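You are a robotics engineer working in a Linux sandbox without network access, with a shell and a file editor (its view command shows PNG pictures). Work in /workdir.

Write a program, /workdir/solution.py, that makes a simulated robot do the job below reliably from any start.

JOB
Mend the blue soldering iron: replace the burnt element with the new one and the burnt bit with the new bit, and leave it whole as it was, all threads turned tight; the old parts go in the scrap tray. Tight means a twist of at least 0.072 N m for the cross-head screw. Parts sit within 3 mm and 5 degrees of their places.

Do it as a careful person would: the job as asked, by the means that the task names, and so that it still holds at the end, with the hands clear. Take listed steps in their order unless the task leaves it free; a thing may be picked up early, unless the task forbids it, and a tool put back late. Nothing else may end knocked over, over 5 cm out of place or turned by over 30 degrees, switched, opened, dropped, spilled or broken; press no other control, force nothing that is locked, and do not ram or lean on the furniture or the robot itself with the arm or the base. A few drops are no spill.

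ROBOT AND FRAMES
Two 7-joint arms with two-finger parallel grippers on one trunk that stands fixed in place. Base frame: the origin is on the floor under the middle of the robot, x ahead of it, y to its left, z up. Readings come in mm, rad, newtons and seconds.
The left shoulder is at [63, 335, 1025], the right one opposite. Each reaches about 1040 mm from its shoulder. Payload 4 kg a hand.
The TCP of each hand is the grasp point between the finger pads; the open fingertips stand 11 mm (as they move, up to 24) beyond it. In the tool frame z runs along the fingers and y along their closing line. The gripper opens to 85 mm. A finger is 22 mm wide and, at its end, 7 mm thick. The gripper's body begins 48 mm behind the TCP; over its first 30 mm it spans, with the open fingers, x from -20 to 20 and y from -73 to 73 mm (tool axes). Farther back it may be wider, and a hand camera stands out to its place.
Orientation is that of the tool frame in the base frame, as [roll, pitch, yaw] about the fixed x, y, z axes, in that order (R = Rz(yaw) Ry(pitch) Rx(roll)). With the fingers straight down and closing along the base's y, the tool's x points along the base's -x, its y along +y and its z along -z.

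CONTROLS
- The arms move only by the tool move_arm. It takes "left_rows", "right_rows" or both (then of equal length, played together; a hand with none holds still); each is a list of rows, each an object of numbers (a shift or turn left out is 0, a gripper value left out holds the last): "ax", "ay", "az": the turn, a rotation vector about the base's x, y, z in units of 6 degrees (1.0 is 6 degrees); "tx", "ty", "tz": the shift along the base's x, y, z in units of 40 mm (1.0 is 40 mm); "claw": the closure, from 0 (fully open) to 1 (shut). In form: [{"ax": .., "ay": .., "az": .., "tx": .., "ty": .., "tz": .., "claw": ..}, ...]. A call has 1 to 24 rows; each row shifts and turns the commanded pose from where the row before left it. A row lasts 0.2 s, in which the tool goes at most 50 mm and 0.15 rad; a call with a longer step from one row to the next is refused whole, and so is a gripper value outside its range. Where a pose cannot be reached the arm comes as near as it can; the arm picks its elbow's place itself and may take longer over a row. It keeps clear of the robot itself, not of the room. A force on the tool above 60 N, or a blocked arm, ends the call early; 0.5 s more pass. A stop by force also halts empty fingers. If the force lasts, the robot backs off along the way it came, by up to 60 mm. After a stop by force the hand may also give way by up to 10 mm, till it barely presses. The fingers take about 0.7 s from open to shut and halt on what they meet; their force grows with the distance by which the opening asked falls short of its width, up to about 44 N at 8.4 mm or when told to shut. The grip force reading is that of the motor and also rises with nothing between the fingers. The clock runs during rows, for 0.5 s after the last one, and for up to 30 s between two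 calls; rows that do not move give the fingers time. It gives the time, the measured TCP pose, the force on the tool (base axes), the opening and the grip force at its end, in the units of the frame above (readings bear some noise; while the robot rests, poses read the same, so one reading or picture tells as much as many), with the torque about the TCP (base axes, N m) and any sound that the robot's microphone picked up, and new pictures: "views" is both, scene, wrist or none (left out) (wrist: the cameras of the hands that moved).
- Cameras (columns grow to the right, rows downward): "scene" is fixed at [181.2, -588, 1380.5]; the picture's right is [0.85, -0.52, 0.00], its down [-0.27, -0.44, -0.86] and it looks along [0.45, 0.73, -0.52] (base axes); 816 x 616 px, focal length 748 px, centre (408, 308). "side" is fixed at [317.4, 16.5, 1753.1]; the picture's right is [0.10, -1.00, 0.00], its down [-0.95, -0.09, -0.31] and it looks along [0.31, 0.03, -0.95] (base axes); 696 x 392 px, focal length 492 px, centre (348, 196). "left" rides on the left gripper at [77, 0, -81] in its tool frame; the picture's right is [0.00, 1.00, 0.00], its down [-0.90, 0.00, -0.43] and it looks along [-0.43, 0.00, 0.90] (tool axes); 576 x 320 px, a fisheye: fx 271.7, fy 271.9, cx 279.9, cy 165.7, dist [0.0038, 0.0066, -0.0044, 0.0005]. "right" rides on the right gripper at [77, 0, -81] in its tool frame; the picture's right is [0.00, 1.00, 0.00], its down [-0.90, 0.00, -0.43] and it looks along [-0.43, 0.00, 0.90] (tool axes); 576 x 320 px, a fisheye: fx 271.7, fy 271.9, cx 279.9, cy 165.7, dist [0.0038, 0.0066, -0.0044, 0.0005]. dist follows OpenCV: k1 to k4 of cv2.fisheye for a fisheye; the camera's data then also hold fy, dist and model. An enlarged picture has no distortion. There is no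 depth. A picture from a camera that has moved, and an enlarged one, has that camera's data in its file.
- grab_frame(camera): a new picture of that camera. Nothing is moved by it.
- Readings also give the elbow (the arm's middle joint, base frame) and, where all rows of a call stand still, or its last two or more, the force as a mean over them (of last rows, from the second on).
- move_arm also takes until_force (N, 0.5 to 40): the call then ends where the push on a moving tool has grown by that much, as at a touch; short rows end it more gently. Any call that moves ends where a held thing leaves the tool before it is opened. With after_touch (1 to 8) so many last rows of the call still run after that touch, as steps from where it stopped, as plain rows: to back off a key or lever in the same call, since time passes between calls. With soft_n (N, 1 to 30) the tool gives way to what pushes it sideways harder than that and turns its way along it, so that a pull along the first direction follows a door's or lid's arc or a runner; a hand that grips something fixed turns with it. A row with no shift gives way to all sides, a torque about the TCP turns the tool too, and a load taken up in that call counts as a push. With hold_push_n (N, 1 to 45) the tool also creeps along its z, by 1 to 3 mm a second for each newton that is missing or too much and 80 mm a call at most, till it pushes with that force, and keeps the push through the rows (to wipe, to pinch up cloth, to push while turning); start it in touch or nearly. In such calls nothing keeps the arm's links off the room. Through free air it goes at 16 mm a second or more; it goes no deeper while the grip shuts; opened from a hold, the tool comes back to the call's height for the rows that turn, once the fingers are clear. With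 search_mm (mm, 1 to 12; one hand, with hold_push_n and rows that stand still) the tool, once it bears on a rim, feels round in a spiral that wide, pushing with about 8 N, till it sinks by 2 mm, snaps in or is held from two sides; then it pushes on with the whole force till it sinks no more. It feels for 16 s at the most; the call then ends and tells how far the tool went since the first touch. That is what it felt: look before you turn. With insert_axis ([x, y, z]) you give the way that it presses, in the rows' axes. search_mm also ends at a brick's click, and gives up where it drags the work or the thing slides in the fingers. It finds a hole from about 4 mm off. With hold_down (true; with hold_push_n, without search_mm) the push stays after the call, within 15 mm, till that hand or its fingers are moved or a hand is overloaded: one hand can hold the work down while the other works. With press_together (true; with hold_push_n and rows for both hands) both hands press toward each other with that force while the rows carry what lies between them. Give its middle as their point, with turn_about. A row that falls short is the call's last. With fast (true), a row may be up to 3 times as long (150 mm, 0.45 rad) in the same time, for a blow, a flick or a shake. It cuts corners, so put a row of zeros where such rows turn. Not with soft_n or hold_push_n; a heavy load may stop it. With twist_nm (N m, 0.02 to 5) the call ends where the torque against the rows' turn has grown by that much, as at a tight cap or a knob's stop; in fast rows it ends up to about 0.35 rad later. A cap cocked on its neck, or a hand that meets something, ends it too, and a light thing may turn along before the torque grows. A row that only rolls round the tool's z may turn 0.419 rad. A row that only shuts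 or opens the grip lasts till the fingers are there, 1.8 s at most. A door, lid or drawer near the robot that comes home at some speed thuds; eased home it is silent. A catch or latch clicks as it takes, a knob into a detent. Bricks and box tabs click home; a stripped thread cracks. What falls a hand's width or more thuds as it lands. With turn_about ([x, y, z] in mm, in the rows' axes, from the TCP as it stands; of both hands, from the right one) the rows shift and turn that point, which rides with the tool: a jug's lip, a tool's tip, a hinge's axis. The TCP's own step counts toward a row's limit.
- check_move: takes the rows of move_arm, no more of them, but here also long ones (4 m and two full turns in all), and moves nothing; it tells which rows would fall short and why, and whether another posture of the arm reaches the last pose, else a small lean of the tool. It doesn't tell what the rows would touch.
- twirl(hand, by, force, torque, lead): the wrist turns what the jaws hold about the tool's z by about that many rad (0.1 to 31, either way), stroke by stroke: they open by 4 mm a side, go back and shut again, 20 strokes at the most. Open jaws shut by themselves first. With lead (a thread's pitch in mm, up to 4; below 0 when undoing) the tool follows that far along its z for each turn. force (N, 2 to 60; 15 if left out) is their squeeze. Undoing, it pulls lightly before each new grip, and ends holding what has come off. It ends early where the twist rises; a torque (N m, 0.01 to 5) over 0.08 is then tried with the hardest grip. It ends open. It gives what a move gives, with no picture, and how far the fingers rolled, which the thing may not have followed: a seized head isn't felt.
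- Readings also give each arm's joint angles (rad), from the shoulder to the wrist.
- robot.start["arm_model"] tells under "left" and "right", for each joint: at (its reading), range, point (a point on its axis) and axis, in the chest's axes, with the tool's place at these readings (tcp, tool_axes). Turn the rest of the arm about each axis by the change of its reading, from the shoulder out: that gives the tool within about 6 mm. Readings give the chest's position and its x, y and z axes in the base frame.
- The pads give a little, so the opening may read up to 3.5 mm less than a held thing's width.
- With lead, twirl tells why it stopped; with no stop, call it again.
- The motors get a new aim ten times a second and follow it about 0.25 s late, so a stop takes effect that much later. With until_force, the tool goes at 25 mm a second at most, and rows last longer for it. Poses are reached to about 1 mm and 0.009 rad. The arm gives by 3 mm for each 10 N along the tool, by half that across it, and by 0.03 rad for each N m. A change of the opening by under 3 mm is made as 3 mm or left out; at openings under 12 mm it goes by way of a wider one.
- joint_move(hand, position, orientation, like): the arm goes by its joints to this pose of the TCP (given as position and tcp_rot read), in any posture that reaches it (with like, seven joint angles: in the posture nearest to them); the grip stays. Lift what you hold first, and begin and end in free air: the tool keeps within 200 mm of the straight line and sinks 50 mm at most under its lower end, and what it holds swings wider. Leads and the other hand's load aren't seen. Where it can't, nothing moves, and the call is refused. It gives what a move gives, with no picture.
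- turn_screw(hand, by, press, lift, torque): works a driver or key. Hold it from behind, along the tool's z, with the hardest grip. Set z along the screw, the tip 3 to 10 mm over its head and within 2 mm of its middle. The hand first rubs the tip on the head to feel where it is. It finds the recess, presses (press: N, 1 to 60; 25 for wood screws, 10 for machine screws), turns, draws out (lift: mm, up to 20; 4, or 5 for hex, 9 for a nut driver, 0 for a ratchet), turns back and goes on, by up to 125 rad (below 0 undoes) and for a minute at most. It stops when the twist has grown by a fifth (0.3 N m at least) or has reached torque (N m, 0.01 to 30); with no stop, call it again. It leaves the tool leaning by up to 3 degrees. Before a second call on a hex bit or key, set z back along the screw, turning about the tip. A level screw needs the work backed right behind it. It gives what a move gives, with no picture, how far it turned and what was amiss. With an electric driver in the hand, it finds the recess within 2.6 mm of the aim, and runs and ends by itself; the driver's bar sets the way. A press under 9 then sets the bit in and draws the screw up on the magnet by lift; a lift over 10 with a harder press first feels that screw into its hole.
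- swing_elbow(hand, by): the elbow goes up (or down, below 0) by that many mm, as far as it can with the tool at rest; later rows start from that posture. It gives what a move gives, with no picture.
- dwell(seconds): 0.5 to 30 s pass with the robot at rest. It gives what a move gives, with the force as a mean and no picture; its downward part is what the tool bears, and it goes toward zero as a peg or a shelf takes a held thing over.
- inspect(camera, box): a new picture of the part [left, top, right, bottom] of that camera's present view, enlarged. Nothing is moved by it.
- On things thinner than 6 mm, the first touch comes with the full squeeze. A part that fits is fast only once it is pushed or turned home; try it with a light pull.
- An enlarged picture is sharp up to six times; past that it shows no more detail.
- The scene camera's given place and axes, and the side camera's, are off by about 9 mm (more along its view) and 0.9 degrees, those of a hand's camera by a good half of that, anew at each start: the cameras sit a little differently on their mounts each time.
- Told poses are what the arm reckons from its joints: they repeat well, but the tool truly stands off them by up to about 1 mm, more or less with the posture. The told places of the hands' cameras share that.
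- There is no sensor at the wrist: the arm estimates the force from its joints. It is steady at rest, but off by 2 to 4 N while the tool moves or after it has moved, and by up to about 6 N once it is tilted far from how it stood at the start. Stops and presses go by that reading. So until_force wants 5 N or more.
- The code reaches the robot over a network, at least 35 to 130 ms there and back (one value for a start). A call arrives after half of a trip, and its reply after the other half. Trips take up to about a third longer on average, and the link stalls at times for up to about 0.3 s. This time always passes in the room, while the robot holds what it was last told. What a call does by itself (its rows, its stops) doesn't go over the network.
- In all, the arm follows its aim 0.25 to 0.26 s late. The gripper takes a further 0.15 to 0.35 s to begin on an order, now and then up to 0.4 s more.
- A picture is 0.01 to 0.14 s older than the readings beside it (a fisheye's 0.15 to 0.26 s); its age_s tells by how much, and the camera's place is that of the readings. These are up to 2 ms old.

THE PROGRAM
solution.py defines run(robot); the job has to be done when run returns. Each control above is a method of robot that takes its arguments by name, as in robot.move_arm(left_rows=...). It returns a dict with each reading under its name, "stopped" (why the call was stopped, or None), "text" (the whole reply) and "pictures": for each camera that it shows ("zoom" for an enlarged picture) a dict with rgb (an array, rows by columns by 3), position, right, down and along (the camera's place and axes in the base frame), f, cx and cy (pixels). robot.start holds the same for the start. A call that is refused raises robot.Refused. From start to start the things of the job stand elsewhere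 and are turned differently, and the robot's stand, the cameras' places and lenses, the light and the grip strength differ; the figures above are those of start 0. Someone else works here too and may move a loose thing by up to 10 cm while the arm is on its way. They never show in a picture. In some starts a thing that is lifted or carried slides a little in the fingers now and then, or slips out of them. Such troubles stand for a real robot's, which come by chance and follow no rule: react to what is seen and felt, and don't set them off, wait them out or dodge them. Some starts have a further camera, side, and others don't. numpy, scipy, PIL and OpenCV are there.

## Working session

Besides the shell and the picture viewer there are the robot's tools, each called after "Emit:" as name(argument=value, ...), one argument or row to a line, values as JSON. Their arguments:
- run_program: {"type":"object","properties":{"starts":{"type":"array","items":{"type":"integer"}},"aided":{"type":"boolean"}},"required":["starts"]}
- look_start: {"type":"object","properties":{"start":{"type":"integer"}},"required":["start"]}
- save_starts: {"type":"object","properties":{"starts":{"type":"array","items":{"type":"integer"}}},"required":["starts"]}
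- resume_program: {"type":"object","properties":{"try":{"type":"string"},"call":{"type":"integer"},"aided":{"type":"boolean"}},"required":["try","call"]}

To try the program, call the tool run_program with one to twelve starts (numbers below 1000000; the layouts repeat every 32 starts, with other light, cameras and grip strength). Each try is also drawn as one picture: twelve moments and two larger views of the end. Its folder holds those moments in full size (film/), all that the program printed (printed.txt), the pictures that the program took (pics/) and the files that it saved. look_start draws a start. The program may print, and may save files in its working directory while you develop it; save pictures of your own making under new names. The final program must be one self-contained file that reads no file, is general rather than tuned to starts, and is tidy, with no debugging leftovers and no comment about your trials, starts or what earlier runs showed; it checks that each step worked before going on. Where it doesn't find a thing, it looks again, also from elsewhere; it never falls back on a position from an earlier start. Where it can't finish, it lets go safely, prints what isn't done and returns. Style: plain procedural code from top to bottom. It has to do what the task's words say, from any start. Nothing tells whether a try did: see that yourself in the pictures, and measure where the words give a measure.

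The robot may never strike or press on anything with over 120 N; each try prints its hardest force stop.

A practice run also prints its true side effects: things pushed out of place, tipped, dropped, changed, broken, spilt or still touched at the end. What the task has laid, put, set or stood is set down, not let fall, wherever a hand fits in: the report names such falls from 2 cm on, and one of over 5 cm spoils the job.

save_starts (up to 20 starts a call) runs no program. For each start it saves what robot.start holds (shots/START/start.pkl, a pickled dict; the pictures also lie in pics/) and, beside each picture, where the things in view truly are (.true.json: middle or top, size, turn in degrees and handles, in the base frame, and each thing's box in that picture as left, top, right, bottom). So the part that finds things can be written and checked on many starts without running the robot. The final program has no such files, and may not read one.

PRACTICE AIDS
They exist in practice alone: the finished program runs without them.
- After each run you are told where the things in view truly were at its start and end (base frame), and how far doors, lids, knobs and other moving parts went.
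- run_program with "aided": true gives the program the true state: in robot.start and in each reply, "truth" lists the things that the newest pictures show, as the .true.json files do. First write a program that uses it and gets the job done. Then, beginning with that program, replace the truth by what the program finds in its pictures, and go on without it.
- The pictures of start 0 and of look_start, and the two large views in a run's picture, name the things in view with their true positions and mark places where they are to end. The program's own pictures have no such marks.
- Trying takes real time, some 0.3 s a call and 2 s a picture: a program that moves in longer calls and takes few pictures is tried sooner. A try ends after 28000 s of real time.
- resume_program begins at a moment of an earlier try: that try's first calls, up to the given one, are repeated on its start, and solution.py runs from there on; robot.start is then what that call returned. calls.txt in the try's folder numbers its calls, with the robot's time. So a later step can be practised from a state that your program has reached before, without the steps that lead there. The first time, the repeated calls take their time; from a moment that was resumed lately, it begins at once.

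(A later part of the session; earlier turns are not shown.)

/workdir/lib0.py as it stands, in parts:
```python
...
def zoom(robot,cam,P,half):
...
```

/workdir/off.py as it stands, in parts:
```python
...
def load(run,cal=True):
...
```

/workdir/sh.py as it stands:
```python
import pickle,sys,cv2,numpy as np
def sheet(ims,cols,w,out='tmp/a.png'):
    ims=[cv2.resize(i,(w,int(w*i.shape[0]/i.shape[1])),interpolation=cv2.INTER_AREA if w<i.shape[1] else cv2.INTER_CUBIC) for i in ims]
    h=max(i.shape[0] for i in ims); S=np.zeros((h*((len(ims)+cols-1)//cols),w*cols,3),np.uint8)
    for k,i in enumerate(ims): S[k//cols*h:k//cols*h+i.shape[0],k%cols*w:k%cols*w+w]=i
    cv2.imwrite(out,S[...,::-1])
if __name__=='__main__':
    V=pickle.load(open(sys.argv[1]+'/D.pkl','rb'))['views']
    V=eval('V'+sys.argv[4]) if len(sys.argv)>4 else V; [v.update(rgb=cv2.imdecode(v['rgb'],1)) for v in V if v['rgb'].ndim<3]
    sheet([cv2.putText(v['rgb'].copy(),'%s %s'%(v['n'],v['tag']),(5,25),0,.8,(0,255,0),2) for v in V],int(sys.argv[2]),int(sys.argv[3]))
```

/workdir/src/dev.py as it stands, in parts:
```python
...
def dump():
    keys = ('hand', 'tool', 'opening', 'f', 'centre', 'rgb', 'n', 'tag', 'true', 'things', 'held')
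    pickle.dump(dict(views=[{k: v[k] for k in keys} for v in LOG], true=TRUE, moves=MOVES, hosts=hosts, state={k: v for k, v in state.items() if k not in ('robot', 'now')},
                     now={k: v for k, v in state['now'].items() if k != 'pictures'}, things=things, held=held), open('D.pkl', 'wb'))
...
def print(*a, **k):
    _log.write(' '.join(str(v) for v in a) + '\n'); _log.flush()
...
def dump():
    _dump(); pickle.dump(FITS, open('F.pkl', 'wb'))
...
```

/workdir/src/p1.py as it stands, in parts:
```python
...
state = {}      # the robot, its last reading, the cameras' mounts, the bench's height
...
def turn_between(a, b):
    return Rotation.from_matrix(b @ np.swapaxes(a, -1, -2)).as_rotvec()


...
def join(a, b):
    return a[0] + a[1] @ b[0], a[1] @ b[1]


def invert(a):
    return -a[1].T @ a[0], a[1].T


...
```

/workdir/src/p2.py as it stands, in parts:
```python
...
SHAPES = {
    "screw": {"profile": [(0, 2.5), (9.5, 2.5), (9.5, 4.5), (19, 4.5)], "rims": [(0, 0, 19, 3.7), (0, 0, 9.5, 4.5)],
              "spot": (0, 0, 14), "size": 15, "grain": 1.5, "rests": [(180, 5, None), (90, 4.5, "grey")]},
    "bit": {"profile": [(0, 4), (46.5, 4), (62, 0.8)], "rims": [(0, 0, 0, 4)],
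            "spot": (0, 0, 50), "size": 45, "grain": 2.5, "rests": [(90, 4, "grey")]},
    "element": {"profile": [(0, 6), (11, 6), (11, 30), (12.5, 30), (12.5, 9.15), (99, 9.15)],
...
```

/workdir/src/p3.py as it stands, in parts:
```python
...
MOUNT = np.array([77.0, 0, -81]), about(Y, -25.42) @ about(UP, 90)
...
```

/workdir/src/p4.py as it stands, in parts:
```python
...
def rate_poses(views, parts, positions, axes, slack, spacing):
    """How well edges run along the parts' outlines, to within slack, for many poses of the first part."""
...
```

View /workdir/tmp/a.png

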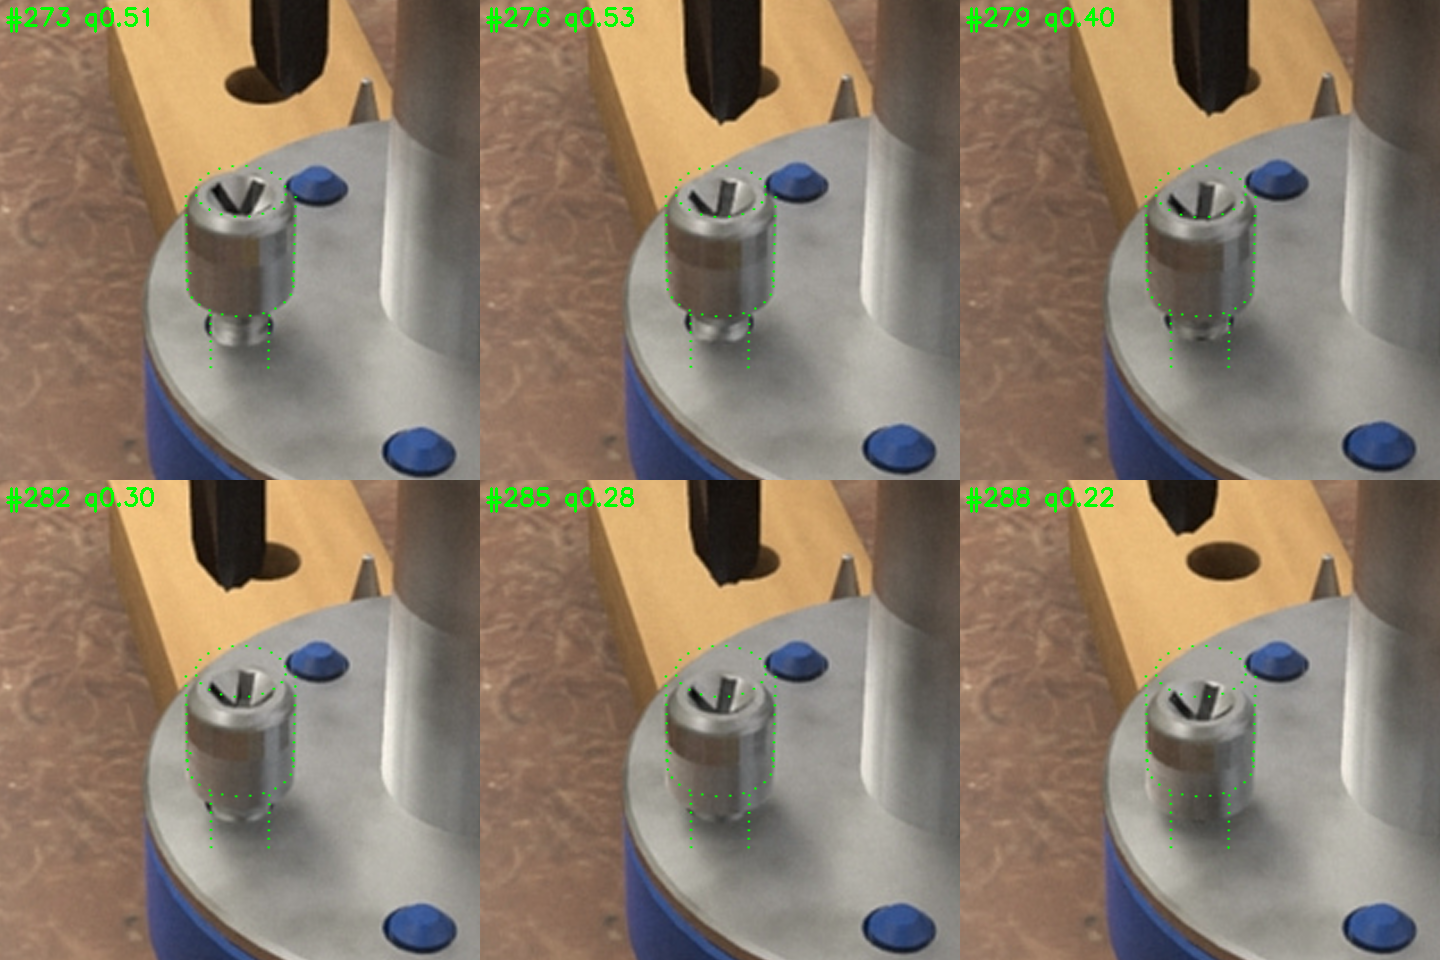

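```bash
cd /workdir && cat > t_h.py <<'E'
exec(open('/workdir/off.py').read())
DS=[]
for run in ('028_start0','028_start1','028_start5','028_start2','027_start3'):
    V,D=load(run,False); F=pickle.load(open(f'runs/{run}/F.pkl','rb')); N={v['n']:v for v in V}
    for k,(ns,tools,parts,spread,(fr,q),th,he) in enumerate(F):
        if parts[0][0]=='screw' and spread[:3]==(0.6,0.6,1):
            v=dict(N[ns[0]]); v['tool']=tools[0]
            t=min(v['true']['cross-head screw'],key=lambda t:np.hypot(*(np.array(t['centre'][:2])-fr[0][:2])))
            z=(t['centre'][2]-9.5+t['foot_top_z'][0]+t['foot_top_z'][1]-19)/3
            DS.append(dict(run=run,k=k,v={a:v[a] for a in ('hand','tool','opening','f','centre','rgb','n','tag')},exp=parts[0][1],fr=fr,q=q,th=th,z=z,yaw=t['yaw'],mounts=dict(state['mounts']),bench=state['bench']))
pickle.dump(DS,open('tmp/ds.pkl','wb')); print(len(DS))
for d in DS[::4]: print(d['run'],d['k'],d['v']['tag'],'true %.1f'%(d['z']-872.3),d['yaw'],'fit %.2f q %.2f'%(d['fr'][0][2]-d['th']['iron'][0][2]+9.5,d['q']))
E
python t_h.py | awk '{printf "%s | ", $0} NR%3==0{print ""}' | sed 's/028_start//g' | cut -c1-200
```

```text
369 | 0 13 2 true -0.1 -90.0 fit -0.07 q 0.48 | 0 26 2 true 0.5 106.0 fit 0.13 q 0.56 | 
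0 38 2 true 2.9 104.0 fit 2.27 q 0.59 | 0 60 2 true 2.9 104.0 fit 2.72 q 0.62 | 0 72 2 true 4.9 105.0 fit 4.34 q 0.54 | 
0 88 2 true -0.1 -90.0 fit 0.17 q 0.52 | 0 100 2 true 1.5 80.0 fit 0.60 q 0.58 | 0 112 2 true 3.9 80.0 fit 2.92 q 0.46 | 
0 124 2 true 4.9 84.0 fit 4.72 q 0.56 | 0 140 2 true -0.1 -90.0 fit 0.01 q 0.56 | 0 152 2 true 2.5 -119.0 fit 2.04 q 0.56 | 
0 164 2 true 4.9 -118.0 fit 4.48 q 0.57 | 0 267 11 true 4.9 -136.0 fit 4.98 q 0.54 | 0 279 11 true 3.9 67.0 fit 4.37 q 0.40 | 
0 291 11 true 1.9 -33.0 fit 4.44 q 0.22 | 0 315 11 true 1.9 -33.0 fit 4.40 q 0.21 | 1 13 2 true -0.1 -90.0 fit -0.02 q 0.64 | 
1 26 2 true 0.5 131.0 fit 0.34 q 0.64 | 1 38 2 true 2.9 131.0 fit 2.56 q 0.66 | 1 60 2 true 4.5 -49.0 fit 3.88 q 0.67 | 
1 72 2 true 4.9 112.0 fit 4.63 q 0.66 | 1 88 2 true -0.1 -90.0 fit 0.33 q 0.57 | 1 100 2 true 1.9 -2.0 fit 1.47 q 0.58 | 
1 122 2 true 2.9 178.0 fit 2.86 q 0.60 | 1 144 2 true 2.9 178.0 fit 2.88 q 0.56 | 1 156 2 true 4.5 -16.0 fit 3.89 q 0.51 | 
1 171 2 true -0.1 -90.0 fit 0.15 q 0.65 | 1 184 2 true 0.5 152.0 fit 0.37 q 0.69 | 1 196 2 true 2.9 152.0 fit 2.69 q 0.49 | 
1 208 2 true 4.9 155.0 fit 4.60 q 0.56 | 1 288 11 true 4.9 123.0 fit 4.17 q 0.66 | 1 300 11 true 3.5 88.0 fit 3.21 q 0.56 | 
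1 312 11 true 0.9 87.0 fit 2.67 q 0.30 | 1 336 11 true 0.5 177.0 fit 2.72 q 0.29 | 1 361 11 true 0.5 177.0 fit 2.66 q 0.22 | 
5 17 2 true -0.1 -90.0 fit -0.28 q 0.64 | 5 29 2 true 0.9 11.0 fit 0.44 q 0.58 | 5 41 2 true 3.5 13.0 fit 2.84 q 0.63 | 
5 62 2 true 4.9 104.0 fit 4.43 q 0.57 | 5 75 2 true 4.9 13.0 fit 4.42 q 0.67 | 5 91 2 true -0.1 -90.0 fit -0.44 q 0.66 | 
5 103 2 true 1.9 0.0 fit 1.07 q 0.55 | 5 115 2 true 4.5 -1.0 fit 3.51 q 0.59 | 5 127 2 true 4.9 -93.0 fit 4.40 q 0.58 | 
5 143 2 true -0.1 -90.0 fit 0.21 q 0.58 | 5 155 2 true 2.5 -113.0 fit 1.83 q 0.57 | 5 167 2 true 4.9 -114.0 fit 4.27 q 0.58 | 
5 247 11 true 4.9 -154.0 fit 4.59 q 0.57 | 5 259 11 true 3.9 57.0 fit 4.22 q 0.54 | 5 271 11 true 1.5 56.0 fit 2.17 q 0.38 | 
5 283 11 true -0.1 124.0 fit 1.67 q 0.24 | 5 295 11 true -0.1 100.0 fit 0.48 q 0.51 | 5 307 11 true -0.1 89.0 fit 0.26 q 0.56 | 
5 319 11 true -0.1 78.0 fit 0.41 q 0.57 | 5 343 11 true -0.1 73.0 fit 0.40 q 0.55 | 5 356 11 true -0.1 71.0 fit 0.40 q 0.56 | 
5 368 11 true -0.1 66.0 fit 0.40 q 0.54 | 5 380 11 true -0.1 66.0 fit 0.39 q 0.55 | 5 392 11 true -0.1 66.0 fit 0.41 q 0.56 | 
5 404 11 true -0.1 66.0 fit 0.39 q 0.53 | 5 416 11 true -0.1 61.0 fit 0.29 q 0.59 | 5 440 11 true -0.1 52.0 fit 0.35 q 0.46 | 
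5 453 11 true -0.1 52.0 fit 0.20 q 0.54 | 5 465 11 true -0.1 51.0 fit 0.19 q 0.55 | 5 477 11 true -0.1 51.0 fit 0.18 q 0.55 | 
5 489 11 true -0.1 51.0 fit 0.12 q 0.53 | 5 501 11 true -0.1 51.0 fit 0.12 q 0.51 | 5 513 11 true -0.1 51.0 fit 0.11 q 0.50 | 
2 13 2 true -0.1 -90.0 fit -0.04 q 0.57 | 2 26 2 true 0.5 100.0 fit 0.22 q 0.59 | 2 38 2 true 2.9 95.0 fit 2.47 q 0.66 | 
2 59 2 true 4.9 -176.0 fit 4.41 q 0.63 | 2 72 2 true 4.9 95.0 fit 4.46 q 0.62 | 2 88 2 true -0.1 -90.0 fit 0.21 q 0.57 | 
2 100 2 true 1.9 -8.0 fit 1.11 q 0.62 | 2 112 2 true 4.5 -8.0 fit 3.46 q 0.56 | 2 124 2 true 4.9 -6.0 fit 4.54 q 0.63 | 
2 140 2 true -0.1 -90.0 fit 0.00 q 0.69 | 2 152 2 true 2.5 -118.0 fit 2.07 q 0.61 | 2 164 2 true 4.9 -118.0 fit 4.45 q 0.51 | 
027_start3 17 2 true -0.1 -90.0 fit -0.06 q 0.60 | 027_start3 29 2 true 0.9 12.0 fit 0.84 q 0.59 | 027_start3 50 2 true 2.9 102.0 fit 2.67 q 0.70 | 
027_start3 63 2 true 3.5 4.0 fit 3.23 q 0.64 | 027_start3 75 2 true 4.9 13.0 fit 4.72 q 0.61 | 027_start3 91 2 true -0.1 -90.0 fit -0.08 q 0.56 | 
027_start3 103 2 true 2.5 -96.0 fit 2.05 q 0.60 | 027_start3 115 2 true 4.9 -95.0 fit 4.51 q 0.56 | 027_start3 131 2 true -0.1 -90.0 fit 0.15 q 0.62 | 
027_start3 143 2 true 1.5 65.0 fit 0.78 q 0.68 | 027_start3 155 2 true 3.9 65.0 fit 3.04 q 0.62 | 027_start3 167 2 true 4.9 69.0 fit 4.50 q 0.59 | 
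027_start3 247 11 true 4.9 17.0 fit 4.36 q 0.08 | 
```

```bash
cd /workdir && cat > t_h2.py <<'E'
exec(open('/workdir/off.py').read())
DS=pickle.load(open('tmp/ds.pkl','rb'))[::2]
H=np.arange(-2,7.01,.1)
M={'old':{"profile": [(0, 2.5), (9.5, 2.5), (9.5, 4.5), (19, 4.5)], "rims": [(0, 0, 19, 3.7), (0, 0, 9.5, 4.5)]},
   'rec':{"profile": [], "rims": [(0, 0, 18.8, 2.8)]},
   'rec+b':{"profile": [], "rims": [(0, 0, 18.8, 2.8), (0, 0, 9.5, 4.5)]},
   'all':{"profile": [(9.5, 4.5), (17.6, 4.5)], "rims": [(0, 0, 18.8, 2.8),(0, 0, 18.2, 4), (0, 0, 9.5, 4.5)]},
   'top':{"profile": [], "rims": [(0, 0, 18.2, 4)]},
   'bot':{"profile": [], "rims": [(0, 0, 9.5, 4.5)]}}
SHAPES.update(M)
curves={m:[] for m in M}
for d in DS:
    state.update(mounts=d['mounts'],bench=d['bench']); v=d['v']; z0=d['th']['iron'][0][2]-9.5
    pos=np.array([np.r_[d['fr'][0][:2],z0+h] for h in H]); ax=np.tile(d['exp'][1],(len(H),1,1))
    for m in M:
        s=rate_poses([v],[(m,d['exp'])],pos,ax,0.3,0.7); curves[m].append(s)
    for k in [k for k in v if not isinstance(k,str)]: del v[k]
T=np.array([d['z']-872.3 for d in DS]); new=np.array([d['v']['tag']=='11' for d in DS])
for m in M:
    e=H[np.argmax(curves[m],1)]-T
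    print(m,'old flange: med %.2f  bad %d/%d'%(np.median(e[~new]),(abs(e[~new]-np.median(e))>1).sum(),(~new).sum()),' new flange: med %.2f bad %d/%d'%(np.median(e[new]),(abs(e[new]-np.median(e))>1).sum(),new.sum()),np.percentile(e,[2,10,50,90,98]))
E
python t_h2.py
```

```text
old old flange: med -0.07  bad 0/122  new flange: med 0.13 bad 6/63 [-1.33 -0.67 -0.07  0.33  0.43]
rec old flange: med -0.15  bad 6/122  new flange: med -0.07 bad 2/63 [-0.87 -0.57 -0.07  0.23  4.55]
rec+b old flange: med 0.03  bad 0/122  new flange: med 0.03 bad 2/63 [-0.83 -0.51  0.03  0.33  0.43]
all old flange: med 0.13  bad 0/122  new flange: med -0.07 bad 5/63 [-0.93 -0.51  0.07  0.43  0.69]
top old flange: med -0.17  bad 30/122  new flange: med -0.47 bad 4/63 [-1.29 -0.97 -0.47  0.63  0.93]
bot old flange: med 0.33  bad 25/122  new flange: med 5.03 bad 43/63 [-0.57 -0.25  0.33  5.23  5.33]
```

```bash
cd /workdir && ls runs/028_start0/pics | head -5; ls runs/028_start0/pics | wc -l; cat > t_cam.py <<'E'
exec(open('/workdir/off.py').read())
run=sys.argv[1]; V,D=load(run,False)
fs=sorted(glob.glob(f'runs/{run}/pics/*zoom.json')); print(len(fs),len(V))
for f,v in list(zip(fs,V))[int(sys.argv[2]):int(sys.argv[3])]:
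    p=json.load(open(f)); A=Rotation.from_matrix(np.array([p[k] for k in('right','down','along')]).T).as_matrix()
    rel=join(invert(v['tool']),(np.array(p['position']),A))
    print(v['n'],v['hand'],rel[0],np.degrees(turn_between(MOUNT[1],rel[1])),p.get('age_s'))
E
python t_cam.py 028_start0 20 60
```

```text
000_left.json
000_left.png
000_right.json
000_right.png
000_scene.json
374
183 183
71 left [ 76.02  -0.56 -81.79] [ 0.02 -0.05 -0.02] 0.225
84 left [ -38.46 -179.75  152.76] [-54.96  68.75  74.44] 0.18
86 right [101.77 107.03 -80.72] [28.33 -3.54 -6.88] 0.203
87 left [ -31.95 -150.18   52.34] [-53.84  57.28  74.4 ] 0.205
88 right [ 322.84 -106.28   -1.91] [ 74.56 -57.98 -98.61] 0.201
91 left [ 92.5  230.44 174.12] [ 48.38  62.56 -64.38] 0.173
92 right [ 77.45   0.24 -81.92] [ 0.07 -0.02 -0.01] 0.184
94 right [ 129.   -150.23   42.4 ] [-78.69  -3.09  19.82] 0.195
96 right [ 129.13 -150.15   42.49] [-78.68  -3.09  19.84] 0.175
103 right [253.45 -66.6    4.04] [ 76.21 -48.06 -95.  ] 0.214
110 right [ 77.59   0.17 -81.87] [ 0.01 -0.14 -0.01] 0.18
119 right [ 126.34 -125.25   46.7 ] [-78.98  -3.03  19.62] 0.179
128 right [ -23.57  -87.29 -108.36] [ 18.45 -79.77 -24.14] 0.179
135 right [ 103.15  -98.87 -216.52] [-105.03  -10.55  135.23] 0.191
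150 left [  65.48   -2.09 -160.8 ] [-0.69  2.31  0.09] 0.225
152 right [-219.53 -233.78  -80.16] [  -6.02    4.19 -104.3 ] 0.2
165 right [-245.59  -55.82 -236.39] [ 10.45  -6.01 124.96] 0.213
171 left [  38.4  -124.25   91.95] [168.8   -1.68 -19.19] 0.184
186 left [ 28.51  44.28 -11.6 ] [-1.98  8.5  49.83] 0.228
188 right [ 76.57  -1.2  -80.28] [-0.14 -0.06  0.14] 0.187
189 left [-53.2  -61.24 -76.76] [  -0.53    0.14 -130.04] 0.206
190 right [ 76.57  -1.2  -80.28] [-0.14 -0.06  0.14] 0.179
193 left [-64.91 140.09  68.19] [ 43.45  69.5  -53.61] 0.176
194 right [ 76.57  -1.37 -80.27] [-0.26 -0.06  0.13] 0.182
196 right [ 76.57  -1.37 -80.27] [-0.26 -0.06  0.13] 0.183
198 right [ 76.57  -1.37 -80.27] [-0.26 -0.06  0.13] 0.202
205 right [ 76.46  -1.15 -80.32] [-0.26 -0.06  0.14] 0.178
214 right [ 76.78  -4.4  -81.22] [-0.57 -0.03  0.02] 0.189
221 right [ 76.44  -1.07 -80.43] [-0.15 -0.05  0.14] 0.187
228 right [ 76.5   -1.12 -80.14] [-0.14 -0.06  0.13] 0.183
236 right [ 76.8   -4.42 -81.13] [-0.57 -0.02  0.01] 0.203
245 right [ 76.44  -1.07 -80.43] [-0.14 -0.06  0.13] 0.196
251 left [  44.32 -135.8   135.87] [-55.2   65.02  87.13] 0.204
253 right [ 79.49  13.29 -72.15] [19.28 -0.21 -4.14] 0.197
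254 left [173.42 -50.42  16.84] [ 70.66  67.17 -76.51] 0.214
255 right [ 172.72  -41.28 -250.09] [-94.45 -27.   122.02] 0.176
258 left [-147.93  177.06  103.39] [  -3.24   -5.5  -111.51] 0.193
259 right [ -27.56  -61.7  -123.  ] [ 29.93 -78.34 -40.87] 0.2
261 right [  99.97  -41.12 -233.56] [-94.78 -27.15 122.01] 0.193
263 right [ 140.   -180.93    2.98] [-148.62    3.77   18.56] 0.212
```

```bash
cd /workdir && sed -i "s#fs=sorted(glob.glob(f'runs/{run}/pics/\*zoom.json'))#fs=sorted(glob.glob(f'runs/{run}/pics/*zoom.json'),key=lambda f:int(os.path.basename(f).split('_')[0]))#" t_cam.py && python t_cam.py 028_start0 0 62 | cut -c1-70
```

```text
183 183
3 left [ 76.91  -0.51 -80.73] [ 0.02 -0.04 -0.03] 0.202
5 left [ 76.83  -0.76 -80.64] [ 0.07 -0.08 -0.09] 0.208
7 left [ 77.11  -1.1  -80.76] [-0.08 -0.04 -0.03] 0.198
10 left [ 76.38  -0.64 -80.84] [ 0.07 -0.13 -0.08] 0.225
12 left [ 76.29   0.39 -80.65] [ 0.03 -0.05 -0.05] 0.216
14 left [ 76.33  -0.78 -81.01] [-0.06 -0.07  0.03] 0.205
16 left [ 76.48  -0.72 -80.88] [-0.01 -0.08 -0.07] 0.225
19 right [ 76.86   0.47 -82.04] [-0.05 -0.08 -0.07] 0.203
21 right [ 77.06   0.97 -82.22] [ 0.07 -0.13 -0.08] 0.199
23 right [ 77.13   0.37 -81.7 ] [ 0.02 -0.14 -0.06] 0.19
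26 right [ 76.55  -0.16 -81.94] [ 0.06 -0.08 -0.03] 0.2
28 right [ 76.69  -0.35 -82.05] [-0.03 -0.02 -0.03] 0.197
30 right [ 77.07   0.01 -82.14] [ 0.03 -0.14 -0.17] 0.206
32 right [ 76.81   0.18 -82.21] [ 0.03 -0.03 -0.05] 0.185
36 right [ 76.68  -0.24 -82.74] [-0.05  0.38 -0.28] 0.198
48 right [ 76.82  -0.25 -82.18] [-0.03  0.01 -0.11] 0.183
49 right [ 76.82  -0.25 -82.18] [-0.03  0.01 -0.11] 0.183
54 right [ 76.32  -0.07 -81.26] [ 0.03  0.02 -0.03] 0.204
58 right [ 75.82  -0.35 -82.32] [ 0.03 -0.01  0.01] 0.176
68 right [ 77.18  -0.19 -82.05] [-0.07 -0.02 -0.1 ] 0.18
71 left [ 76.02  -0.56 -81.79] [ 0.02 -0.05 -0.02] 0.225
84 left [ 76.29   1.46 -80.93] [ 0.04 -0.09 -0.11] 0.201
86 right [ 77.59   0.34 -81.86] [ 0.13 -0.14 -0.01] 0.184
87 left [ 76.52   0.76 -80.5 ] [-0.05 -0.08 -0.05] 0.214
88 right [ 77.57   0.35 -81.96] [ 0.13 -0.14 -0.01] 0.18
91 left [ 77.24  -0.18 -80.71] [ 0.06 -0.08 -0.04] 0.2
92 right [ 77.42   0.25 -82.02] [ 0.07 -0.02 -0.01] 0.176
94 right [ 77.49   0.19 -82.04] [ 0.01 -0.08 -0.01] 0.189
96 right [ 77.51   0.17 -81.94] [ 0.02 -0.08 -0.01] 0.203
103 right [ 77.59   0.17 -81.87] [ 0.01 -0.14 -0.01] 0.182
110 right [ 77.59   0.17 -81.87] [ 0.01 -0.14 -0.01] 0.175
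119 right [ 77.59   0.17 -81.87] [ 0.01 -0.14 -0.01] 0.203
128 right [ 77.49   0.21 -82.04] [ 0.02 -0.08  0.  ] 0.192
135 right [ 77.51   0.19 -81.94] [ 0.02 -0.08 -0.  ] 0.182
150 left [ 76.24  -0.4  -81.19] [ 0.04 -0.19 -0.02] 0.204
152 right [ 77.47  -0.03 -81.67] [-0.03 -0.08 -0.11] 0.2
165 right [ 77.22   0.01 -81.91] [ 0.01 -0.05 -0.09] 0.201
171 left [ 76.25  -0.68 -82.29] [ 0.13 -0.15 -0.02] 0.211
186 left [ 76.81   0.9  -80.9 ] [ 0.01 -0.13 -0.07] 0.218
188 right [ 77.32   0.3  -82.03] [ 0.13 -0.07 -0.03] 0.182
189 left [ 76.46   0.5  -80.88] [ 0.04 -0.15 -0.11] 0.228
190 right [ 77.32   0.3  -82.03] [ 0.13 -0.07 -0.03] 0.175
193 left [ 77.53  -0.44 -80.79] [ 0.03 -0.09 -0.04] 0.204
194 right [ 77.34   0.11 -81.94] [ 0.02 -0.07 -0.03] 0.186
196 right [ 77.24   0.11 -81.92] [ 0.02 -0.07 -0.03] 0.196
198 right [ 77.24   0.11 -81.92] [ 0.02 -0.07 -0.03] 0.193
205 right [ 77.24   0.11 -81.92] [ 0.02 -0.07 -0.03] 0.192
214 right [ 77.24   0.28 -81.92] [ 0.13 -0.07 -0.03] 0.174
221 right [ 77.22   0.3  -82.01] [ 0.14 -0.07 -0.03] 0.197
228 right [ 77.24   0.28 -81.92] [ 0.13 -0.07 -0.03] 0.19
236 right [ 77.24   0.28 -81.92] [ 0.13 -0.07 -0.04] 0.175
245 right [ 77.22   0.3  -82.01] [ 0.14 -0.07 -0.03] 0.172
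251 left [ 77.01   0.56 -81.53] [-0.05 -0.11 -0.12] 0.223
253 right [ 77.43   0.32 -81.65] [ 0.14 -0.13 -0.02] 0.186
254 left [ 76.89   0.72 -80.3 ] [-0.02 -0.04 -0.12] 0.216
255 right [ 77.43   0.32 -81.65] [ 0.14 -0.13 -0.02] 0.185
258 left [ 77.08  -0.76 -80.73] [ 0.02 -0.14 -0.05] 0.201
259 right [ 77.43   0.32 -81.65] [ 0.14 -0.13 -0.02] 0.184
261 right [ 77.43   0.32 -81.65] [ 0.14 -0.13 -0.02] 0.194
263 right [ 77.31   0.24 -81.71] [ 0.03 -0.13  0.01] 0.191
271 right [ 77.43   0.19 -81.65] [ 0.03 -0.12  0.  ] 0.194
279 right [ 77.33   0.32 -81.63] [ 0.14 -0.13 -0.02] 0.191
```

```bash
cd /workdir && for s in 0 1 5 2; do echo "--- $s"; awk '/=== step 2/{p=1} /=== step 3/{p=0} p' runs/028_start$s/log.txt | grep "watch\|>drive\|>pass\|take_stations\|STOP" | sed 's/  */ /g; s/watch -> //; s/tip \[ */[/; s/grip \[ */g[/' | awk '{ if ($1 ~ /^[-0-9]/) {gsub(/[\[\]g]/," "); printf "%s:%.0f,%.0f/%.0f,%.0f  ", $1,$2,$3,$5,$7} else printf "\n%s ", $0 }' | cut -c1-420; echo; done
```

```text
--- 0

>pass_driver (right) c 65 t 161.3 
>drive (first screw,1) c 76 t 189.7 
 take_stations -> lean 0.0 -0.07:-5,0/-2,2  -0.25:-5,0/-0,2  -0.20:-5,1/-0,2  -0.21:-5,1/-1,2  0.13:-7,1/-2,2  0.62:-8,1/-2,2  1.20:-10,1/-2,2  1.76:-12,1/-2,1  2.27:-15,1/-2,2  
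>pass_driver (left) c 136 t 314.1 
>pass_driver (right) c 157 t 360.5 
>drive (first screw,1) c 175 t 399.9 
 take_stations -> lean 0.0 2.57:5,1/-0,-2  2.68:5,1/-0,-2  2.67:5,0/-0,-2  2.72:6,0/-1,-2  3.10:6,0/-1,-2  3.59:-3,0/-3,-4  4.15:-3,0/-3,-4  4.34:-2,0/-3,-4  4.46:-2,0/-3,-5  4.79:-2,0/-3,-4  
>drive (second screw,1) c 246 t 554.1 
 take_stations -> lean 2.5 0.10:-3,0/-3,-4  0.17:-2,0/-2,-4  0.18:-2,-0/-2,-4  0.23:-2,-0/-3,-4  0.20:-2,-0/-3,-4  0.60:-2,-0/-3,-4  1.18:-2,-0/-3,-4  1.75:-2,-0/-3,-4  2.36:-2,-0/-3,-4  2.92:-2,-0/-3,-4  3.54:-2,-0/-3,-4  4.28:-2,-0/-3,-4  4.79:-2,-0/-3,-4  4.72:-2,-0/-3,-4  
>drive (third screw,1) c 340 t 751.0 
 take_stations -> lean 2.5 -0.04:-3,-0/-2,-4  -0.00:-2,-0/-3,-5  -0.03:-2,-0/-3,-5  0.01:-2,-0/-2,-4  0.32:-2,-0/-2,-5  0.82:-3,-0/-2,-5  1.44:-2,-0/-2,-5  2.04:-2,-0/-1,-5  2.69:-3,-0/-2,-5  3.30:-2,-0/-2,-5  3.89:-2,-0/-2,-5  4.48:-3,-0/-2,-5  4.54:-3,-0/-2,-5  4.63:-2,-0/-2,-5  
>pass_driver (left) c 441 t 959.2 
 STOP 471 move_arm stopped in row 10 (right hand): TOUCH 

--- 1

>pass_driver (right) c 65 t 156.4 
>drive (first screw,1) c 75 t 182.3 
 take_stations -> lean 0.0 -0.02:-5,-0/-1,1  -0.11:-5,-0/-1,1  -0.07:-5,1/-1,1  -0.03:-5,1/-1,1  0.34:-6,1/-1,1  0.83:-7,1/-1,1  1.38:-8,1/-1,1  1.94:-10,1/-1,1  2.56:-11,1/-1,1  3.26:-12,1/-0,1  3.77:-13,1/-1,1  
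>pass_driver (left) c 152 t 335.4 
>pass_driver (right) c 174 t 384.3 
>drive (first screw,1) c 192 t 421.8 
 take_stations -> lean 0.0 3.83:-4,1/0,2  3.88:-5,1/-0,1  3.90:-5,1/-0,1  3.88:-5,1/0,1  4.31:-5,1/0,2  4.63:-5,1/0,1  4.68:-5,1/0,1  
>drive (second screw,1) c 242 t 524.9 
 take_stations -> lean 0.0 0.00:-6,1/-1,3  0.24:-6,1/-1,2  0.33:-6,0/-1,2  0.35:-6,0/-1,2  0.48:-7,0/-1,2  0.92:-9,0/-1,2  1.47:-10,0/-1,3  2.07:-12,0/-1,2  2.63:-14,0/-1,2  
>pass_driver (left) c 298 t 634.3 
>pass_driver (right) c 311 t 666.6 
>drive (second screw,1) c 324 t 688.1 
 take_stations -> lean 5.0 2.85:14,1/2,2  2.86:14,1/2,4  2.89:14,-1/2,4  2.87:17,-1/1,3  
>pass_driver (left) c 347 t 732.5 
>pass_driver (right) c 367 t 775.6 
>drive (second screw,1) c 386 t 813.9 
 STOP 396 joint_move stopped (right hand): the arm was blocked (arm near the robot's body) 
 take_stations -> lean 2.5 2.94:-3,1/-1,-1  2.88:-3,1/-1,-0  2.91:-3,0/-1,-0  2.89:-3,0/-1,-0  3.33:-2,0/-1,-0  3.89:-2,0/-1,-0  4.49:-2,0/-1,-1  4.66:-1,0/-1,-1  4.79:-0,0/-1,-0  
>drive (third screw,1) c 457 t 959.6 
 take_stations -> lean 0.0 0.15:-0,0/-1,0  0.28:-0,0/-1,-0  0.25:-0,0/-1,-0  0.29:-0,0/-1,0  0.37:0,0/-1,-0  0.89:0,0/-1,-0  1.44:1,0/-1,-1  1.96:1,0/-1,-0  2.69:0,0/-1,-0  3.24:1,0/-1,-0  3.83:1,0/-2,-1  4.49:1,0/-2,-1  4.60:1,0/-1,-1  4.73:1,0/-2,-1  
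>pass_driver (left) c 555 t 1150.1 
 STOP 587 move_arm stopped in row 10 (right hand): TOUCH 

--- 5

>pass_driver (right) c 67 t 159.0 
>drive (first screw,1) c 78 t 184.3 
 take_stations -> lean 5.0 -0.01:-6,-0/-2,2  -0.28:-5,-0/-0,3  -0.36:-5,-0/-0,3  -0.35:-5,-0/-0,3  -0.06:-6,-0/-0,3  0.44:-7,-0/-1,3  1.01:-8,-0/-1,3  1.61:-9,-0/-1,3  2.23:-10,-0/-0,3  2.84:-10,-0/-0,3  3.31:-10,-0/-1,3  3.86:-12,-0/-1,3  4.29:-14,-0/-0,3  
>pass_driver (left) c 165 t 368.1 
>pass_driver (right) c 181 t 402.2 
>drive (first screw,1) c 193 t 422.6 
 take_stations -> lean 5.0 4.43:-2,-1/-1,2  4.46:-1,-1/-0,2  4.46:-1,0/-1,2  4.49:-2,0/-1,3  4.42:-2,0/-1,3  4.46:-3,0/-1,3  
>drive (second screw,1) c 228 t 493.9 
 take_stations -> lean 9.0 0.04:-3,0/-1,2  -0.41:-2,0/-1,2  -0.44:-2,-0/-1,2  -0.40:-2,-0/-1,2  0.02:-2,-0/-1,2  0.58:-3,-0/-1,2  1.07:-3,-0/-1,2  1.67:-3,-0/-0,2  2.34:-3,-0/-0,1  2.86:-5,-0/-1,2  3.51:-5,-0/-1,2  4.08:-6,-0/-0,2  4.34:-6,-0/0,2  4.29:-6,-0/-0,2  4.40:-7,-0/-0,2  
>drive (third screw,1) c 327 t 700.1 
 take_stations -> lean 9.0 0.17:-6,-0/-1,1  0.16:-6,-0/-1,2  0.25:-6,-1/-1,2  0.21:-7,-1/-1,2  0.29:-6,-1/-1,2  0.70:-6,-1/-1,1  1.29:-6,-1/-1,2  1.83:-7,-1/-1,1  2.49:-6,-1/-1,2  3.08:-6,-1/-1,1  3.62:-7,-1/-1,1  4.27:-7,-1/-1,2  4.32:-7,-1/-1,1  4.38:-7,-1/-1,1  
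>pass_driver (left) c 428 t 902.2 
 STOP 457 move_arm stopped in row 10 (right hand): TOUCH 

--- 2

>pass_driver (right) c 63 t 156.4 
>drive (first screw,1) c 74 t 182.6 
 take_stations -> lean 2.5 -0.04:-3,-2/-1,-1  -0.04:-3,-2/-0,0  -0.05:-3,-0/-0,0  -0.07:-3,-0/-1,-1  0.22:-4,-0/-1,-1  0.75:-5,-0/-2,0  1.34:-6,-0/-2,0  1.88:-8,-0/-2,0  2.47:-10,-0/-2,0  3.12:-11,-0/-2,0  3.72:-12,-0/-2,0  4.34:-14,-0/-2,-0  
>pass_driver (left) c 154 t 352.2 
>pass_driver (right) c 176 t 397.4 
>drive (first screw,1) c 191 t 429.1 
 take_stations -> lean 2.5 4.41:4,-1/1,-1  4.45:4,-1/1,-1  4.45:4,0/1,-1  4.45:4,0/-0,-3  4.46:4,0/-0,-3  4.68:5,0/-0,-3  
>drive (second screw,1) c 229 t 515.2 
 take_stations -> lean 5.0 0.14:3,0/-1,-3  0.17:5,0/-0,-3  0.21:5,-1/-0,-3  0.26:4,-1/-1,-3  0.20:-2,-1/-2,-5  0.61:-3,-1/-2,-5  1.11:-3,-1/-2,-6  1.69:-3,-1/-2,-5  2.31:-3,-1/-1,-6  2.85:-3,-1/-1,-5  3.46:-2,-1/-1,-5  4.05:-2,-1/-1,-5  4.44:-2,-1/-1,-5  4.52:-2,-1/-1,-5  4.54:-2,-1/-1,-5  
>drive (third screw,1) c 326 t 722.6 
 take_stations -> lean 7.0 -0.01:8,-1/1,-2  0.01:9,-1/1,-4  0.01:9,-0/1,-4  0.00:9,-0/1,-3  0.39:8,-0/1,-3  0.85:2,-0/0,-3  1.46:2,-0/-0,-3  2.07:1,-0/0,-3  2.66:1,-0/-0,-3  3.25:2,-0/0,-3  3.86:1,-0/0,-3  4.45:1,-0/0,-3  4.79:1,-0/0,-4  4.80:1,-0/0,-3  
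>pass_driver (left) c 425 t 928.3 
 STOP 451 move_arm stopped in row 10 (right hand): TOUCH 
```

```bash
cd /workdir && sed -n 409,536p runs/028_start0/log.txt | sed 's/  */ /g' | grep -v "^ File\|~~\|\^\^" | cut -c1-150 | awk 'NR<42 || NR>88'
```

```text
=== step 7 fitting the new element call 591 t 1277.6 real 2175
>take (new element,(<[623.3 120.6 868.4] z[ 0. -0. 1.]>)) c 591 t 1277.6
 choose_grip -> (2.05,left,(70,32,(0,0,15))) 
 fit#205 v [595] ['element'] q 0.66 d [-0.68 -0.82 -0.92] [-0. -0. -1.38]
 search element (<[551.8 211.5 740.7] z[-0. -0. 1.]>,0.67)
 fit#206 v [595] ['element'] q 0.65 d [-0. -0. -0.] [-0. -0. -0.08]
 confirm (left,new element,0) -> True 
 grip_and_lift -> True w 18.0 F [ 0.4 -3.6 -1.6]
take -> left 
>deliver c 602 t 1299.9
 fit#207 v [605] ['iron'] q 0.78 d [ 1.76 -0.85 0.28] [-0. -0. -0.]
 confirm (left,iron,0) -> True 
 fit#208 v [606] ['pivot', 'element'] q 0.70 d [-1.18 0.05 -0.18] [0.01 0.92 0.04]
 fit#209 v [606] ['pivot', 'element'] q 0.74 d [-1.35 0.06 -0.04] [0.01 0.83 0.05]
 STOP 613 move_arm stopped in row 9 (left hand): TOUCH
 STOP 614 move_arm stopped in row 4 (left hand): TOUCH
 STOP 619 move_arm stopped in row 9 (left hand): TOUCH
 STOP 620 move_arm stopped in row 5 (left hand): TOUCH
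 STOP 626 move_arm stopped in row 5 (left hand): TOUCH
 STOP 631 move_arm stopped in row 9 (left hand): TOUCH
 STOP 637 move_arm stopped in row 8 (left hand): TOUCH
 STOP 638 move_arm stopped in row 5 (left hand): TOUCH
 lower_into -> False foot-goal [ 0.19 -0.24 20.35] F [-0.9 -3.4 -1.2] TRUE [625.0, 120.0, 939.0] [889.0, 989.0] tilt 1 yaw 26.0
 fit#210 v [644] ['iron'] q 0.83 d [-0.08 0.38 -0.03] [-0. -0. 0.]
 confirm (left,iron,0) -> True 
 fit#211 v [645] ['pivot', 'element'] q 0.67 d [-0.05 -0.04 0.05] [-0.04 -0.39 -0.1 ]
 fit#212 v [645] ['pivot', 'element'] q 0.68 d [-0.14 -0. 0.15] [-0.06 -0.46 -0.16]
 STOP 653 move_arm stopped in row 9 (left hand): TOUCH
 STOP 654 move_arm stopped in row 4 (left hand): TOUCH
 STOP 659 move_arm stopped in row 8 (left hand): TOUCH
 STOP 660 move_arm stopped in row 5 (left hand): TOUCH
 STOP 665 move_arm stopped in row 6 (left hand): TOUCH
 STOP 670 move_arm stopped in row 9 (left hand): TOUCH
 STOP 671 move_arm stopped in row 5 (left hand): TOUCH
 STOP 676 move_arm stopped in row 9 (left hand): TOUCH
 STOP 677 move_arm stopped in row 5 (left hand): TOUCH
 lower_into -> False foot-goal [ 0.57 -0.7 21.01] F [ 1.1 -1.8 -0.5] TRUE [625.0, 121.0, 940.0] [890.0, 990.0] tilt 1 yaw 26.0
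 fit#213 v [683] ['iron'] q 0.82 d [-0.13 -0.44 -0.07] [-0. -0. 0.]
 confirm (left,iron,0) -> True 
 fit#214 v [684] ['pivot', 'element'] q 0.67 d [0.05 0.02 0.05] [-0.02 -0.3 -0.05]
 fit#215 v [684] ['pivot', 'element'] q 0.67 d [0.06 0.05 0.08] [-0.04 -0.28 -0.09]
 STOP 849 move_arm stopped in row 6 (left hand): TOUCH
 lower_into -> False foot-goal [ 1.35 -0.73 20.18] F [ 0.7 -1.3 -0.4] TRUE [626.0, 120.0, 940.0] [890.0, 989.0] tilt 1 yaw 19.0
Traceback (most recent call last):
<run_path>.Failed: the new element could not be set down

Trouble in fitting the new element: the new element could not be set down
>deliver c 851 t 1620.7
 route left 1 cost 29.7 [ 674.31 -156.37 888.1 ] [0.77 0.94 0.03 1.05 0.35 0.65 2.48]
 STOP 852 move_arm stopped in row 8 (left hand): TOUCH
>take (new element,(<[624.9 120. 869. ] z[-0. -0. 1.]>)) c 856 t 1630.4
 choose_grip -> (1.65,left,(58,32,(0,0,15))) 
 fit#225 v [859] ['element'] q 0.81 d [ 0.67 0.07 -3.73] [ 0. 0. -11.43]
 search element (<[563.3 113.1 779.3] z[ 0.93 0.28 -0.24]>,0.23)
 fit#226 v [859] ['element'] q 0.84 d [ 0. -0. -0.] [ 0. 0. -2.61]
 confirm (left,new element,0) -> True 
 grip_and_lift -> True w 18.0 F [ 0. -0.6 -1.9]
take -> left 
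>deliver c 865 t 1647.0
 fit#227 v [867] ['iron'] q 0.84 d [-0.2 0.06 -0.65] [ 0. -0. 0.]
 confirm (left,iron,0) -> True 
 fit#228 v [868] ['pivot', 'element'] q 0.73 d [-0.07 0.01 -0. ] [-0.03 -0.45 -0.06]
 fit#229 v [868] ['pivot', 'element'] q 0.76 d [-0.07 0.05 0.02] [ 0.01 -0.45 -0.13]
 STOP 874 move_arm stopped in row 9 (left hand): TOUCH
 STOP 875 move_arm stopped in row 4 (left hand): TOUCH
 lower_into -> True foot-goal [ 0.27 -0.3 2.94] F [ 0. -2.8 -0.7] TRUE [625.0, 120.0, 922.0] [872.0, 972.0] tilt 0 yaw 32.0
 fit#230 v [878] ['iron', 'element'] q 0.83 d [ 0.26 -0.29 1.07] [ 0. -0. -0.19]
 fit#231 v [878] ['element'] q 0.84 d [0.15 0.02 0.17] [-0.27 -0.02 0.01]
confirm (left,new element,0) -> True 
=== step 8 putting in the third screw call 879 t 1670.1 real 2721
```

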